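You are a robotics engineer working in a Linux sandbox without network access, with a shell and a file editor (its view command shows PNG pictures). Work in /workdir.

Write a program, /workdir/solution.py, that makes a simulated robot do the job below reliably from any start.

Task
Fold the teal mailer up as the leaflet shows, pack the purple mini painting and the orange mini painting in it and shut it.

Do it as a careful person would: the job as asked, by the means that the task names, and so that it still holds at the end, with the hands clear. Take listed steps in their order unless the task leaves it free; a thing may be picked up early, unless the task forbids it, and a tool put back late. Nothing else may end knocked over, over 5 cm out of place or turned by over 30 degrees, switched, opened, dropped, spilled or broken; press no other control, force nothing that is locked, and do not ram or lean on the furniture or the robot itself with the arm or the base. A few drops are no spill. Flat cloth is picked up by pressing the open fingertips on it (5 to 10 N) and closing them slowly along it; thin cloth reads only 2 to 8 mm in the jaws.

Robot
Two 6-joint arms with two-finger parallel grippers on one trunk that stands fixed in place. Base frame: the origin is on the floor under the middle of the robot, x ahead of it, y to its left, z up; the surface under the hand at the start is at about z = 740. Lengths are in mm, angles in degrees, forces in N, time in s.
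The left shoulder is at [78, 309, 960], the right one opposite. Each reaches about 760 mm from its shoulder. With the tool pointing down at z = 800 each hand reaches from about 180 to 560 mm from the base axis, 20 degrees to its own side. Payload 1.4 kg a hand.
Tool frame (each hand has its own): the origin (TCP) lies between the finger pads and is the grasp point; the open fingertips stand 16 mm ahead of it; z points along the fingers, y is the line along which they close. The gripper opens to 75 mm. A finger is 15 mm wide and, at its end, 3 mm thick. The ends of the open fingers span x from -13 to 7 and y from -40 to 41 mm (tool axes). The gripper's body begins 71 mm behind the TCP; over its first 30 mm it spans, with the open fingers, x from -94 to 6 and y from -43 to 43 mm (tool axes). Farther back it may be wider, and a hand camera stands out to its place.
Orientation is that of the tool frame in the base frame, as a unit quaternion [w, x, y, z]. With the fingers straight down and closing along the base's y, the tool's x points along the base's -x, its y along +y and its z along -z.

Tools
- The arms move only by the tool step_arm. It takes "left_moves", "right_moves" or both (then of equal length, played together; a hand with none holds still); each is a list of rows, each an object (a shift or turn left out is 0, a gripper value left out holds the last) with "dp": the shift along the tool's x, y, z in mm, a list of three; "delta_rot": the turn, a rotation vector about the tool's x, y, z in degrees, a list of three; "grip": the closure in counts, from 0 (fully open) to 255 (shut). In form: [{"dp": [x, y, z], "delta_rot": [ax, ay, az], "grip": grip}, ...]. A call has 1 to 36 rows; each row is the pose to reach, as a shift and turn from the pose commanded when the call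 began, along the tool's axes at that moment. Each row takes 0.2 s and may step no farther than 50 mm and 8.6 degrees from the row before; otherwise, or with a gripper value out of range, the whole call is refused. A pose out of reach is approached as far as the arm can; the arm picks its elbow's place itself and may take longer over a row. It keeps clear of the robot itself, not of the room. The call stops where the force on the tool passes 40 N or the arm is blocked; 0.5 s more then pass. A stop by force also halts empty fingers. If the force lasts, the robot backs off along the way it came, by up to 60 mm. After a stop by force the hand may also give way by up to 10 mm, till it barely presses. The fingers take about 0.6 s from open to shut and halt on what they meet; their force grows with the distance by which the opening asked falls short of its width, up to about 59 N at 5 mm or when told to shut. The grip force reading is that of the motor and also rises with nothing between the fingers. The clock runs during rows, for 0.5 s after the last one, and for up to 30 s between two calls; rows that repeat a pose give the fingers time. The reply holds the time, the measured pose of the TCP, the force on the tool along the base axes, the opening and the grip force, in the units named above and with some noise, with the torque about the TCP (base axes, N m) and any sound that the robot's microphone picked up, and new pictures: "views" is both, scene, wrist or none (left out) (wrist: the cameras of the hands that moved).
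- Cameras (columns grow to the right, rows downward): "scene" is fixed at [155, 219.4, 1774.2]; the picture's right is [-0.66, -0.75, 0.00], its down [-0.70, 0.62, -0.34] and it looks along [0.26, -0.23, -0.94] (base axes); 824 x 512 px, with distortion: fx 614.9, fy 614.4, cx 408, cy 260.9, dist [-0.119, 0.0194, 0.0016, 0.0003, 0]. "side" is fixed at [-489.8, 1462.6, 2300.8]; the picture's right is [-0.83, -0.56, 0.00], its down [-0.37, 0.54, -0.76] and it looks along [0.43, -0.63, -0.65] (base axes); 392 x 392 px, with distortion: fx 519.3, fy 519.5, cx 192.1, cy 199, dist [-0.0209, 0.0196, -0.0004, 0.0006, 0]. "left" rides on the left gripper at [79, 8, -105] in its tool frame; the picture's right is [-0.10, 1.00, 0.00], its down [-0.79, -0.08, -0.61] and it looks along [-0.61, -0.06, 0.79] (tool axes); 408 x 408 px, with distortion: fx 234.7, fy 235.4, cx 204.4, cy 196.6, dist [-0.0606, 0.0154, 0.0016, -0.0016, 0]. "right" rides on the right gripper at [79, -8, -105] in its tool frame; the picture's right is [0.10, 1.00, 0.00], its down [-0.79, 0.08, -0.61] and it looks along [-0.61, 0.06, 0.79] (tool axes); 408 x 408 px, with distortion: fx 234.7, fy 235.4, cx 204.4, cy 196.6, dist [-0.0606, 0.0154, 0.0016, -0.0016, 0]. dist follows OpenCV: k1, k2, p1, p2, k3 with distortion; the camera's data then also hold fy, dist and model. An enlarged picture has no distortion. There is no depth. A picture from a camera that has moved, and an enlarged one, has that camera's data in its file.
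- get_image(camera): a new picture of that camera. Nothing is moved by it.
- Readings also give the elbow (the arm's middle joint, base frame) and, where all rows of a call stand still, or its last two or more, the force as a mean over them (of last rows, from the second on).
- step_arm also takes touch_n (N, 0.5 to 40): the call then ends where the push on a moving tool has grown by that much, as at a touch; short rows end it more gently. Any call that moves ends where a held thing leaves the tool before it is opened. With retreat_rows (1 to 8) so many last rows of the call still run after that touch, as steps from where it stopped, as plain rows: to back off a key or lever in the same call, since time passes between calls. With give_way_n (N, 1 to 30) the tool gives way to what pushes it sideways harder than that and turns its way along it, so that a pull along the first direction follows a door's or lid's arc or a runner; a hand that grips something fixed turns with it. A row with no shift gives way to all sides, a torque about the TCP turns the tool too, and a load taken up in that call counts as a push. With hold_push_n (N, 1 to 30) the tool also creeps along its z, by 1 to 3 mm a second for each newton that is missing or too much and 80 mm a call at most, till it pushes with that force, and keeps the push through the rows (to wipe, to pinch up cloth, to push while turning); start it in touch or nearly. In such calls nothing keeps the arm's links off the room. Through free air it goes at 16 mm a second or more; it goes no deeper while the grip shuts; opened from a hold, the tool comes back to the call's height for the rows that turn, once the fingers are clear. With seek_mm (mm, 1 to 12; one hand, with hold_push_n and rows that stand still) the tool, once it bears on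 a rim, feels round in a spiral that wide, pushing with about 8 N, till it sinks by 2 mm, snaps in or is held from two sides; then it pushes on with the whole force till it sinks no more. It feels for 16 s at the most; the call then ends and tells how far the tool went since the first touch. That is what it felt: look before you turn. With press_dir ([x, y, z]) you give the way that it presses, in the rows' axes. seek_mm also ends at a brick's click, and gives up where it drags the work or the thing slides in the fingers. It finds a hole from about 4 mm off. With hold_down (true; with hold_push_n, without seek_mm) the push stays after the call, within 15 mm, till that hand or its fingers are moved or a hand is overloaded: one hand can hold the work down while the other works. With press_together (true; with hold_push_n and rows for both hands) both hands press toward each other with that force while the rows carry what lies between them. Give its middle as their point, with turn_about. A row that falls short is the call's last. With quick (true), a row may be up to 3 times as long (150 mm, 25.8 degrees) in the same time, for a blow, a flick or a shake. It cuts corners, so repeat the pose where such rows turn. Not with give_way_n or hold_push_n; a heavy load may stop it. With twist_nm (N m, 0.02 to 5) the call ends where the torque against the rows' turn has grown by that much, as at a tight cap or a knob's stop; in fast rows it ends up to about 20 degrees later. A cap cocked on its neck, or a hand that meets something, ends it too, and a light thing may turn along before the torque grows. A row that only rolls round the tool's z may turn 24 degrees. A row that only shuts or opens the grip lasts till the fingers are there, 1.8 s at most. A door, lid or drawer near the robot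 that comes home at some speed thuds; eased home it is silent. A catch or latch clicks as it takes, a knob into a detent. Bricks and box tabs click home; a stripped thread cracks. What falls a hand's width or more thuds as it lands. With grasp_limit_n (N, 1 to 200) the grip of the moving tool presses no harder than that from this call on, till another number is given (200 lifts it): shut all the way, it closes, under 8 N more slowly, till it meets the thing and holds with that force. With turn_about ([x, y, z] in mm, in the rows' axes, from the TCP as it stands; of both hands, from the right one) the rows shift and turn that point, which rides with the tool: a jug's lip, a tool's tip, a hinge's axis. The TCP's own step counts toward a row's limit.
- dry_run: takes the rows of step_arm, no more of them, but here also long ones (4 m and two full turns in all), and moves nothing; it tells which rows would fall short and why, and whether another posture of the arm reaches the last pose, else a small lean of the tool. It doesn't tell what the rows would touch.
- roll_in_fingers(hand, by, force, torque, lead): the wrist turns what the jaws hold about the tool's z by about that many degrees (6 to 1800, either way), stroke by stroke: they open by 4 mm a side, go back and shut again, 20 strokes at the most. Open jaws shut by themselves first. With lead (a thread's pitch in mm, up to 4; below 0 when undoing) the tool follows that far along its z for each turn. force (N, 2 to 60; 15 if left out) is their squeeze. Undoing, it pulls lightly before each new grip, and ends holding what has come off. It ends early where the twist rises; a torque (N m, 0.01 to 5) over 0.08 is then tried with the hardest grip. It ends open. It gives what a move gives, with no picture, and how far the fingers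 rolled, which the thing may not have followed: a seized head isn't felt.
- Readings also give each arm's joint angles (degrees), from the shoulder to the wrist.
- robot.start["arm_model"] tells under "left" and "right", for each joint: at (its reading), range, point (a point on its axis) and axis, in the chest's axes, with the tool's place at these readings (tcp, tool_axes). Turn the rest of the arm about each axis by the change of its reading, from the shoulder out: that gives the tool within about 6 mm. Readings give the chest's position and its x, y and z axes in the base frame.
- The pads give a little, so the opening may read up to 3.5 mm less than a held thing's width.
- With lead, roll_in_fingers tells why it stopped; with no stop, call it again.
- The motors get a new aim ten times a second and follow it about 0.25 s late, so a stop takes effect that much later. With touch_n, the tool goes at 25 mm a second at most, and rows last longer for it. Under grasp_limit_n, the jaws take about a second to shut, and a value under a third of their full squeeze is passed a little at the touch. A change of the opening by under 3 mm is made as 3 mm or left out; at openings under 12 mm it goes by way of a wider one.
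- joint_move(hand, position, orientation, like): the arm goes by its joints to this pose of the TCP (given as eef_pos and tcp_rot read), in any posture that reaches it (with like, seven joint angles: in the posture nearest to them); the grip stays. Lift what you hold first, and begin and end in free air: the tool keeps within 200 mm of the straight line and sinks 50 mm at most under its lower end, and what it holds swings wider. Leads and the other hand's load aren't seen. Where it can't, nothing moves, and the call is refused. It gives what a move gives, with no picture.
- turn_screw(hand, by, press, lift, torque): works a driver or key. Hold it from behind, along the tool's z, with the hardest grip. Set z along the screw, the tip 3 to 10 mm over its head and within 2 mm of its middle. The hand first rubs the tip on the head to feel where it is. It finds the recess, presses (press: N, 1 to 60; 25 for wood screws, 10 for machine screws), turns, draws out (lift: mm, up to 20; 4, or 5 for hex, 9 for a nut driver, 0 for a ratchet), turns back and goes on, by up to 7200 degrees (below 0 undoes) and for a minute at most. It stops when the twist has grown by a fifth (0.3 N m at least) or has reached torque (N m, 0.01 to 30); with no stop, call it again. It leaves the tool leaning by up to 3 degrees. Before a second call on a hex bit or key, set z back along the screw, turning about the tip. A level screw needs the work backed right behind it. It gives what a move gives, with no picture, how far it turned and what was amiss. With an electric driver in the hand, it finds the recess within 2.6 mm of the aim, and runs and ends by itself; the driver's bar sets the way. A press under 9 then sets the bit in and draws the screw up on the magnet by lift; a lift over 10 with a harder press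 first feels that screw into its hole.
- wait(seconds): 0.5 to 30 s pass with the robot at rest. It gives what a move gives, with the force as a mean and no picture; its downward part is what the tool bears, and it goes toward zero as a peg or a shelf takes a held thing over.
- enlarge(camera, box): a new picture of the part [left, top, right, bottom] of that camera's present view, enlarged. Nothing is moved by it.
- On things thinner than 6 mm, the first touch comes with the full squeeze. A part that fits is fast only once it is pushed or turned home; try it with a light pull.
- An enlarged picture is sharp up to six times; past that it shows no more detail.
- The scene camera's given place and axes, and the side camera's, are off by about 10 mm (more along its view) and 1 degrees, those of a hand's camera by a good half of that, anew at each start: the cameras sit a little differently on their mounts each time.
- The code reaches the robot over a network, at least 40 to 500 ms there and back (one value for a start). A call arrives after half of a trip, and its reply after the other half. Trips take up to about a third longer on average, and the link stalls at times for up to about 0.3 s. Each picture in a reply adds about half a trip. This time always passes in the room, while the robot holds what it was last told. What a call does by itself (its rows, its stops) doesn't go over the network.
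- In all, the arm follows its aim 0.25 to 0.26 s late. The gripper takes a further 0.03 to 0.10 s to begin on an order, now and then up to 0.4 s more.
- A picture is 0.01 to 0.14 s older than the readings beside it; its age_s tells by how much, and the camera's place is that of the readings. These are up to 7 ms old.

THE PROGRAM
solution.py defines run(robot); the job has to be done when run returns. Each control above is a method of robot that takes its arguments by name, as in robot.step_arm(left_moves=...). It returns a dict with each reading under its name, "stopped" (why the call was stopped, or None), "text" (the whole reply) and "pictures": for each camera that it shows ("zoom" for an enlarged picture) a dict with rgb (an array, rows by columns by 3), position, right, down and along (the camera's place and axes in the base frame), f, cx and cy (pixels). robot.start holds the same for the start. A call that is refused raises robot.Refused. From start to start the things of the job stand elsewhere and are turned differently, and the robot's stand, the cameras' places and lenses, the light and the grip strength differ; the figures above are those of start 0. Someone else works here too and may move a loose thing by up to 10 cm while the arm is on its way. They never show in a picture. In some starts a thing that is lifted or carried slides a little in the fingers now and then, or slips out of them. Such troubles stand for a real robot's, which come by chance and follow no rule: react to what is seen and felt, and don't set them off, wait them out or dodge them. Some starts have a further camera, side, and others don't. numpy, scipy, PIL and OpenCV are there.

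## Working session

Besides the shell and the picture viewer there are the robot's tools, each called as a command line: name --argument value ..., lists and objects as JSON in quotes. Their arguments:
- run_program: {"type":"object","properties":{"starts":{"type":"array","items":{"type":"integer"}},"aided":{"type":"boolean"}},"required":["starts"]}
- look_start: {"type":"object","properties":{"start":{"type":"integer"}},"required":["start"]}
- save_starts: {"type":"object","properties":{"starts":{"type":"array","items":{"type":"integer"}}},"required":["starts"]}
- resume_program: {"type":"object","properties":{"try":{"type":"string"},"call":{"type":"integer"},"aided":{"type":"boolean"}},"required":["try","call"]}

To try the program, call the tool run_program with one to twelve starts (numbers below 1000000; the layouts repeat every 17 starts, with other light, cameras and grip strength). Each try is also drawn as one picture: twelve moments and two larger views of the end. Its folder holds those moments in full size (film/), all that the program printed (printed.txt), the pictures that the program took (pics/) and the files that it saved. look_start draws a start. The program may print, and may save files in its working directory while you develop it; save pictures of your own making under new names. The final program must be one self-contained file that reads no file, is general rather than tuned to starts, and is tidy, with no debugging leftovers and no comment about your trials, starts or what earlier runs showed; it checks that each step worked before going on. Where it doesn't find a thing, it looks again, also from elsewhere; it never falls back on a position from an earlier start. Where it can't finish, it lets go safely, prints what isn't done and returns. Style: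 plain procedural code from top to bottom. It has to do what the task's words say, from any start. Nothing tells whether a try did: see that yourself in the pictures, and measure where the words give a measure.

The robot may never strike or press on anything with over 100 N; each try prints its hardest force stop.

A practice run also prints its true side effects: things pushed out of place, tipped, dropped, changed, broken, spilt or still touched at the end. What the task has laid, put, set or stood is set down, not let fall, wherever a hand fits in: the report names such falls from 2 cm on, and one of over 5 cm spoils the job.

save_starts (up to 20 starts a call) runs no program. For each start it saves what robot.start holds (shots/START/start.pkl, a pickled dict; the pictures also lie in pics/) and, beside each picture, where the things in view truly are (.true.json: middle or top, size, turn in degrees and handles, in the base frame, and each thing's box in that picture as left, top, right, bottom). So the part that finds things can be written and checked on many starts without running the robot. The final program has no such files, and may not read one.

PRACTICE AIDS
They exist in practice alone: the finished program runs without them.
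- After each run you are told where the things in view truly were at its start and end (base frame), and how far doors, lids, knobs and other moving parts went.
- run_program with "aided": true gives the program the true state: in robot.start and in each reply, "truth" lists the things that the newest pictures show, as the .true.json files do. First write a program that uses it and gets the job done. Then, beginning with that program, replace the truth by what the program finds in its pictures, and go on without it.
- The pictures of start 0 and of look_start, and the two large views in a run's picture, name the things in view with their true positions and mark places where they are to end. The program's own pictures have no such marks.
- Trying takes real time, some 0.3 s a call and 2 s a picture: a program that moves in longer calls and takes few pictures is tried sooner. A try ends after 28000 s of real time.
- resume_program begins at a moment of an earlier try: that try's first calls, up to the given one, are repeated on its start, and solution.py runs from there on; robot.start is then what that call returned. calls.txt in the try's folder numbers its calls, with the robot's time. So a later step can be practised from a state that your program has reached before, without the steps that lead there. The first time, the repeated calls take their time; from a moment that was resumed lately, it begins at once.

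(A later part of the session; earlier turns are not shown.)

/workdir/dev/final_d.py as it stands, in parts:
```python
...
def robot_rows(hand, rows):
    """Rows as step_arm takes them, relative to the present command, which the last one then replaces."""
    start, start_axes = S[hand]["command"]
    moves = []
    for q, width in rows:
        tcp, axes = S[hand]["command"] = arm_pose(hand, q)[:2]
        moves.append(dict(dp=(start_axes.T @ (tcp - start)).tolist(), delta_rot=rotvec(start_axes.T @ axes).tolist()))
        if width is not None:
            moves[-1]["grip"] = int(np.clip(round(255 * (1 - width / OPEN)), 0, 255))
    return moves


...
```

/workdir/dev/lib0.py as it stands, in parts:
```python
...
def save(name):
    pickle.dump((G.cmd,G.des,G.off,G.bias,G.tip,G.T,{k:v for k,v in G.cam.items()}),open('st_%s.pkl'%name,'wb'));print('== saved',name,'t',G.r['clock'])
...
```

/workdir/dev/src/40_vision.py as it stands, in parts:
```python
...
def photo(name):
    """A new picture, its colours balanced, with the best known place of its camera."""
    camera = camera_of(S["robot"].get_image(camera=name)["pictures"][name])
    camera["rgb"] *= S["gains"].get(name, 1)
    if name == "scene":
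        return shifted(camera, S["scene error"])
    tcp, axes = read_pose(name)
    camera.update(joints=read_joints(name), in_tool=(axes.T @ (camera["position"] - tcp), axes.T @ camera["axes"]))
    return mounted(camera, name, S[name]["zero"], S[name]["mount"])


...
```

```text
truly, parts that move: teal mailer right inner wall turns from 90 (shut) to 0 (open) degrees: 0 at the start, 0 to 107.8 on the way, 93.2 at the end; teal mailer right wall top turns from 90 (shut) to 0 (open) degrees: 0 at the start, 0 to 91.9 on the way, 86.2 at the end; teal mailer right outer wall turns from 90 (shut) to 0 (open) degrees: -0 at the start, -6.5 to 92.1 on the way, 89.6 at the end; teal mailer right back ear turns from 90 (shut) to 0 (open) degrees: 0 at the start, -3.9 to 145.8 on the way, 89.5 at the end; teal mailer front wall turns from 90 (shut) to 0 (open) degrees: 0 at the start, 0 to 138.3 on the way, 89.3 at the end; teal mailer right front ear turns from 90 (shut) to 0 (open) degrees: -0 at the start, -6.9 to 153 on the way, 89.5 at the end; teal mailer back wall turns from 90 (shut) to 0 (open) degrees: -0 at the start, -0.2 to 123.2 on the way, 91.1 at the end; teal mailer right lid wing turns from 90 (shut) to 0 (open) degrees: 0 at the start, -15.5 to 169 on the way, 98.2 at the end
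the mailer is folded, packed and shut

start 161: the program ran to its end; ended at 1838 s after 775 calls; force stops 0; side effects: none; picture: runs/119_start161/film.png
truly, at the start (base frame, mm): teal mailer middle [337.0, 148.0, 741.0], turned -81.0 degrees; purple mini painting middle [231.0, -116.0, 749.0], turned 81.0 degrees; teal mailer inside top [340.0, 149.0, 743.0], turned -81.0 degrees; orange mini painting middle [424.0, -203.0, 749.0], turned 102.0 degrees; teal mailer left outer wall middle [318.0, 267.0, 741.0], turned to -0.0 degrees (shut 90.0, open 0.0); teal mailer back wall middle [424.0, 162.0, 741.0], turned to -0.0 degrees (shut 90.0, open 0.0); teal mailer left back ear middle [405.0, 270.0, 741.0], turned to 0.0 degrees (shut 90.0, open 0.0); teal mailer left wall top middle [312.0, 301.0, 741.0], turned to 0.0 degrees (shut 90.0, open 0.0); teal mailer front wall middle [250.0, 134.0, 741.0], turned to 0.0 degrees (shut 90.0, open 0.0); teal mailer left front ear middle [234.0, 243.0, 741.0], turned to -0.0 degrees (shut 90.0, open 0.0); teal mailer left inner wall middle [307.0, 335.0, 741.0], turned to 0.0 degrees (shut 90.0, open 0.0); teal mailer right front ear middle [268.0, 26.0, 741.0], turned to -0.0 degrees (shut 90.0, open 0.0); teal mailer right inner wall middle [366.0, -39.0, 741.0], turned to 0.0 degrees (shut 90.0, open 0.0); teal mailer right wall top middle [361.0, -5.0, 741.0], turned to 0.0 degrees (shut 90.0, open 0.0); teal mailer left lid wing middle [493.0, 274.0, 741.0], turned to 0.0 degrees (shut 90.0, open 0.0); teal mailer lid middle [509.0, 175.0, 741.0], turned to -0.0 degrees (shut 90.0, open 0.0)
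truly, at the end (base frame, mm): teal mailer middle [366.0, 20.0, 741.0], turned -88.0 degrees; purple mini painting middle [362.0, 15.0, 752.0], turned 92.0 degrees; teal mailer inside top [370.0, 20.0, 743.0], turned -88.0 degrees; orange mini painting middle [360.0, 17.0, 770.0], turned 92.0 degrees; teal mailer right wall top middle [369.0, -65.0, 804.0], turned to 93.5 degrees (shut 90.0, open 0.0); teal mailer right front ear middle [337.0, -66.0, 772.0], turned to 89.5 degrees (shut 90.0, open 0.0); teal mailer right outer wall middle [369.0, -68.0, 773.0], turned to 89.6 degrees (shut 90.0, open 0.0); teal mailer left wall top middle [363.0, 105.0, 804.0], turned to 93.5 degrees (shut 90.0, open 0.0); teal mailer right inner wall middle [369.0, -61.0, 773.0], turned to 85.8 degrees (shut 90.0, open 0.0); teal mailer right lid wing middle [370.0, -55.0, 779.0], turned to 94.6 degrees (shut 90.0, open 0.0); teal mailer right back ear middle [400.0, -64.0, 771.0], turned to 89.5 degrees (shut 90.0, open 0.0); teal mailer left front ear middle [332.0, 104.0, 772.0], turned to 89.5 degrees (shut 90.0, open 0.0); teal mailer left outer wall middle [363.0, 109.0, 773.0], turned to 89.6 degrees (shut 90.0, open 0.0); teal mailer left inner wall middle [363.0, 101.0, 773.0], turned to 85.8 degrees (shut 90.0, open 0.0); teal mailer left lid wing middle [365.0, 97.0, 779.0], turned to 91.2 degrees (shut 90.0, open 0.0); teal mailer left back ear middle [394.0, 106.0, 771.0], turned to 89.5 degrees (shut 90.0, open 0.0)
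truly, parts that move: teal mailer left outer wall turns from 90 (shut) to 0 (open) degrees: -0 at the start, -0.1 to 90.6 on the way, 89.6 at the end; teal mailer back wall turns from 90 (shut) to 0 (open) degrees: -0 at the start, -0.1 to 125 on the way, 91.1 at the end; teal mailer left back ear turns from 90 (shut) to 0 (open) degrees: 0 at the start, -3.9 to 162.3 on the way, 89.5 at the end; teal mailer left wall top turns from 90 (shut) to 0 (open) degrees: 0 at the start, 0 to 99.2 on the way, 93.5 at the end; teal mailer front wall turns from 90 (shut) to 0 (open) degrees: 0 at the start, 0 to 138.3 on the way, 89.3 at the end; teal mailer left front ear turns from 90 (shut) to 0 (open) degrees: -0 at the start, -7.1 to 163.6 on the way, 89.5 at the end; teal mailer left inner wall turns from 90 (shut) to 0 (open) degrees: 0 at the start, 0 to 107.7 on the way, 85.8 at the end; teal mailer right front ear turns from 90 (shut) to 0 (open) degrees: -0 at the start, -7.1 to 154.3 on the way, 89.5 at the end
the mailer is folded, packed and shut
```

```bash
cd /workdir; md5sum solution.py dev/final_d.py; python3 - <<'EOF'
from PIL import Image, ImageDraw
import glob, numpy as np, cv2
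out = Image.new('RGB', (4 * 300, 3 * 300))
for i, d in enumerate(sorted(glob.glob('runs/119_start*'))):
    im = Image.open(sorted(glob.glob(d + '/film/*.png'))[-1]).convert('RGB'); a = np.array(im).astype(int)
    m = ((a[..., 1] - a[..., 0] > 25) & (a[..., 2] - a[..., 0] > 25)).astype(np.uint8)
    n, lab, st, ce = cv2.connectedComponentsWithStats(cv2.morphologyEx(m, cv2.MORPH_CLOSE, np.ones((3, 3))))
    k = 1 + np.argmax(st[1:, 4]); x, y = ce[k]
    t = im.crop((int(x - 70), int(y - 70), int(x + 70), int(y + 70))).resize((300, 300), Image.LANCZOS); ImageDraw.Draw(t).text((4, 4), d[-3:], fill='red'); out.paste(t, (i % 4 * 300, i // 4 * 300))
out.save('/tmp/ends.png')
EOF
for d in runs/119_start154 runs/119_start158 runs/118_start143; do echo "== $d"; grep -B24 -A2 joint_move $d/calls.txt | sed 's/step_arm/s/; s/get_image/IMG/' | tr '\n' ';' | cut -c1-600; echo; done; grep -n "mailer was not found" -B22 -A3 dev/src/40_vision.py | tail -34
```

```text
f42b13070971cdfae7698c3a250ce05e  solution.py
f42b13070971cdfae7698c3a250ce05e  dev/final_d.py
== runs/119_start154
533 1041.8 s s;534 1043.1 s s;535 1044.0 s s;536 1044.8 s s;537 1045.8 s s;538 1047.9 s s;539 1050.5 s s;540 1053.6 s s;541 1054.7 s s;542 1056.1 s s;543 1057.6 s s;544 1059.0 s s;545 1063.8 s s;546 1067.5 s s;547 1067.8 s IMG;548 1068.7 s IMG;549 1072.8 s s;550 1074.3 s s;551 1076.1 s s;552 1077.0 s s;553 1078.3 s s;554 1080.0 s s;555 1084.3 s s;556 1085.5 s s;557 1086.4 s joint_move;558 1087.2 s joint_move;559 1091.2 s s;560 1091.3 s IMG;

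== runs/119_start158
84 134.4 s s;85 136.8 s s;86 138.5 s s;87 139.9 s s;88 141.1 s s;89 144.3 s s;90 144.6 s IMG;91 145.1 s IMG;92 149.0 s s;93 152.8 s s;94 153.1 s IMG;95 154.6 s s;96 155.8 s s;97 156.8 s s;98 157.8 s s;99 159.1 s s;100 160.2 s s;101 161.8 s s;102 163.8 s s;103 164.8 s s;104 166.4 s s;105 168.2 s s;106 172.0 s s;107 174.5 s s;108 175.5 s joint_move;109 176.5 s joint_move;110 176.8 s IMG;111 180.8 s s;

== runs/118_start143
218 355.7 s s;219 356.8 s s;220 357.9 s s;221 359.0 s s;222 361.7 s s;223 364.3 s s;224 368.0 s s;225 368.4 s IMG;226 372.8 s s;227 375.1 s s;228 375.5 s IMG;229 377.2 s s;230 378.5 s s;231 379.6 s s;232 380.7 s s;233 382.1 s s;234 383.2 s s;235 384.9 s s;236 386.8 s s;237 387.8 s s;238 389.6 s s;239 391.6 s s;240 393.9 s s;241 396.5 s s;242 397.6 s joint_move;243 398.7 s joint_move;244 399.1 s IMG;245 403.5 s s;

263-            park(hand)
264-            if score > .5:
265-                return
266:    raise Trouble("the flat mailer was not found")
267-
268-
269-def measure_table(cameras):
--
332-        return False
333-    return True
334-
335-
336-def shows_card(camera, points):
337-    """Whether a camera sees teal card at most of the given points of the mailer's frame."""
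338-    pixels = project(camera, vec(*(at(*point) for point in points)))
339-    return card_vote(sample(camera["rgb"], pixels[None])).mean() > 0
340-
341-
342-def locate(hand, loose=()):
343-    """Bring the mailer's place up to date from a hand's camera, looking from elsewhere if need be."""
344-    near = photo(hand)
345-    if fit_mailer(near, loose):
346-        return
347-    last, cameras = S["place"], (near, photo("scene"))
348-    for reach, turns in ((120, range(-40, 41, 5)), (250, range(-78, 79, 6))):
349-        for camera in cameras:
350-            S["place"] = search_mailer(camera, last, S["folds"], reach, turns)[1]
351-            if fit_mailer(camera, loose):
352-                return
353-    S["place"] = last
354:    raise Trouble("the mailer was not found")
355-
356-
357-# ---------------------------------------------------------------- the paintings
```

View /tmp/ends.png

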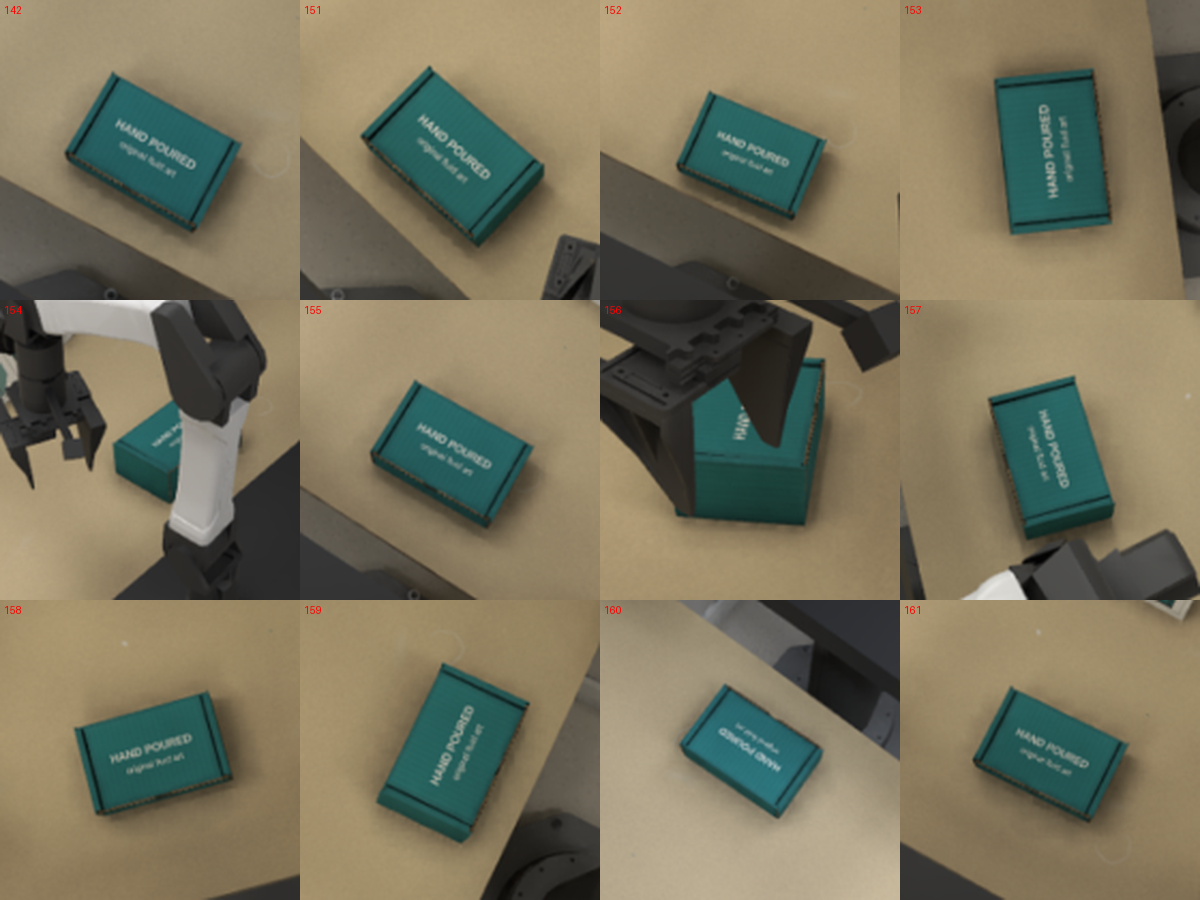

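```bash
cd /workdir && md5sum solution.py dev/final_d.py && python3 -m py_compile solution.py && echo compiled && wc -l solution.py && grep -nE "open\(|pickle|np\.load|imread|imwrite|truth|\.save\(" solution.py; grep -nE "^(import|from) " solution.py; grep -niE "#.*(trial|start [0-9]|earlier run|try [0-9]|debug)" solution.py; echo checked
```

```text
f42b13070971cdfae7698c3a250ce05e  solution.py
f42b13070971cdfae7698c3a250ce05e  dev/final_d.py
compiled
2099 solution.py
7:import itertools
8:import re
10:import cv2
11:import numpy as np
12:from scipy.optimize import least_squares
13:from scipy.spatial import cKDTree
14:from scipy.spatial.distance import cdist
15:from scipy.spatial.transform import Rotation
checked
```

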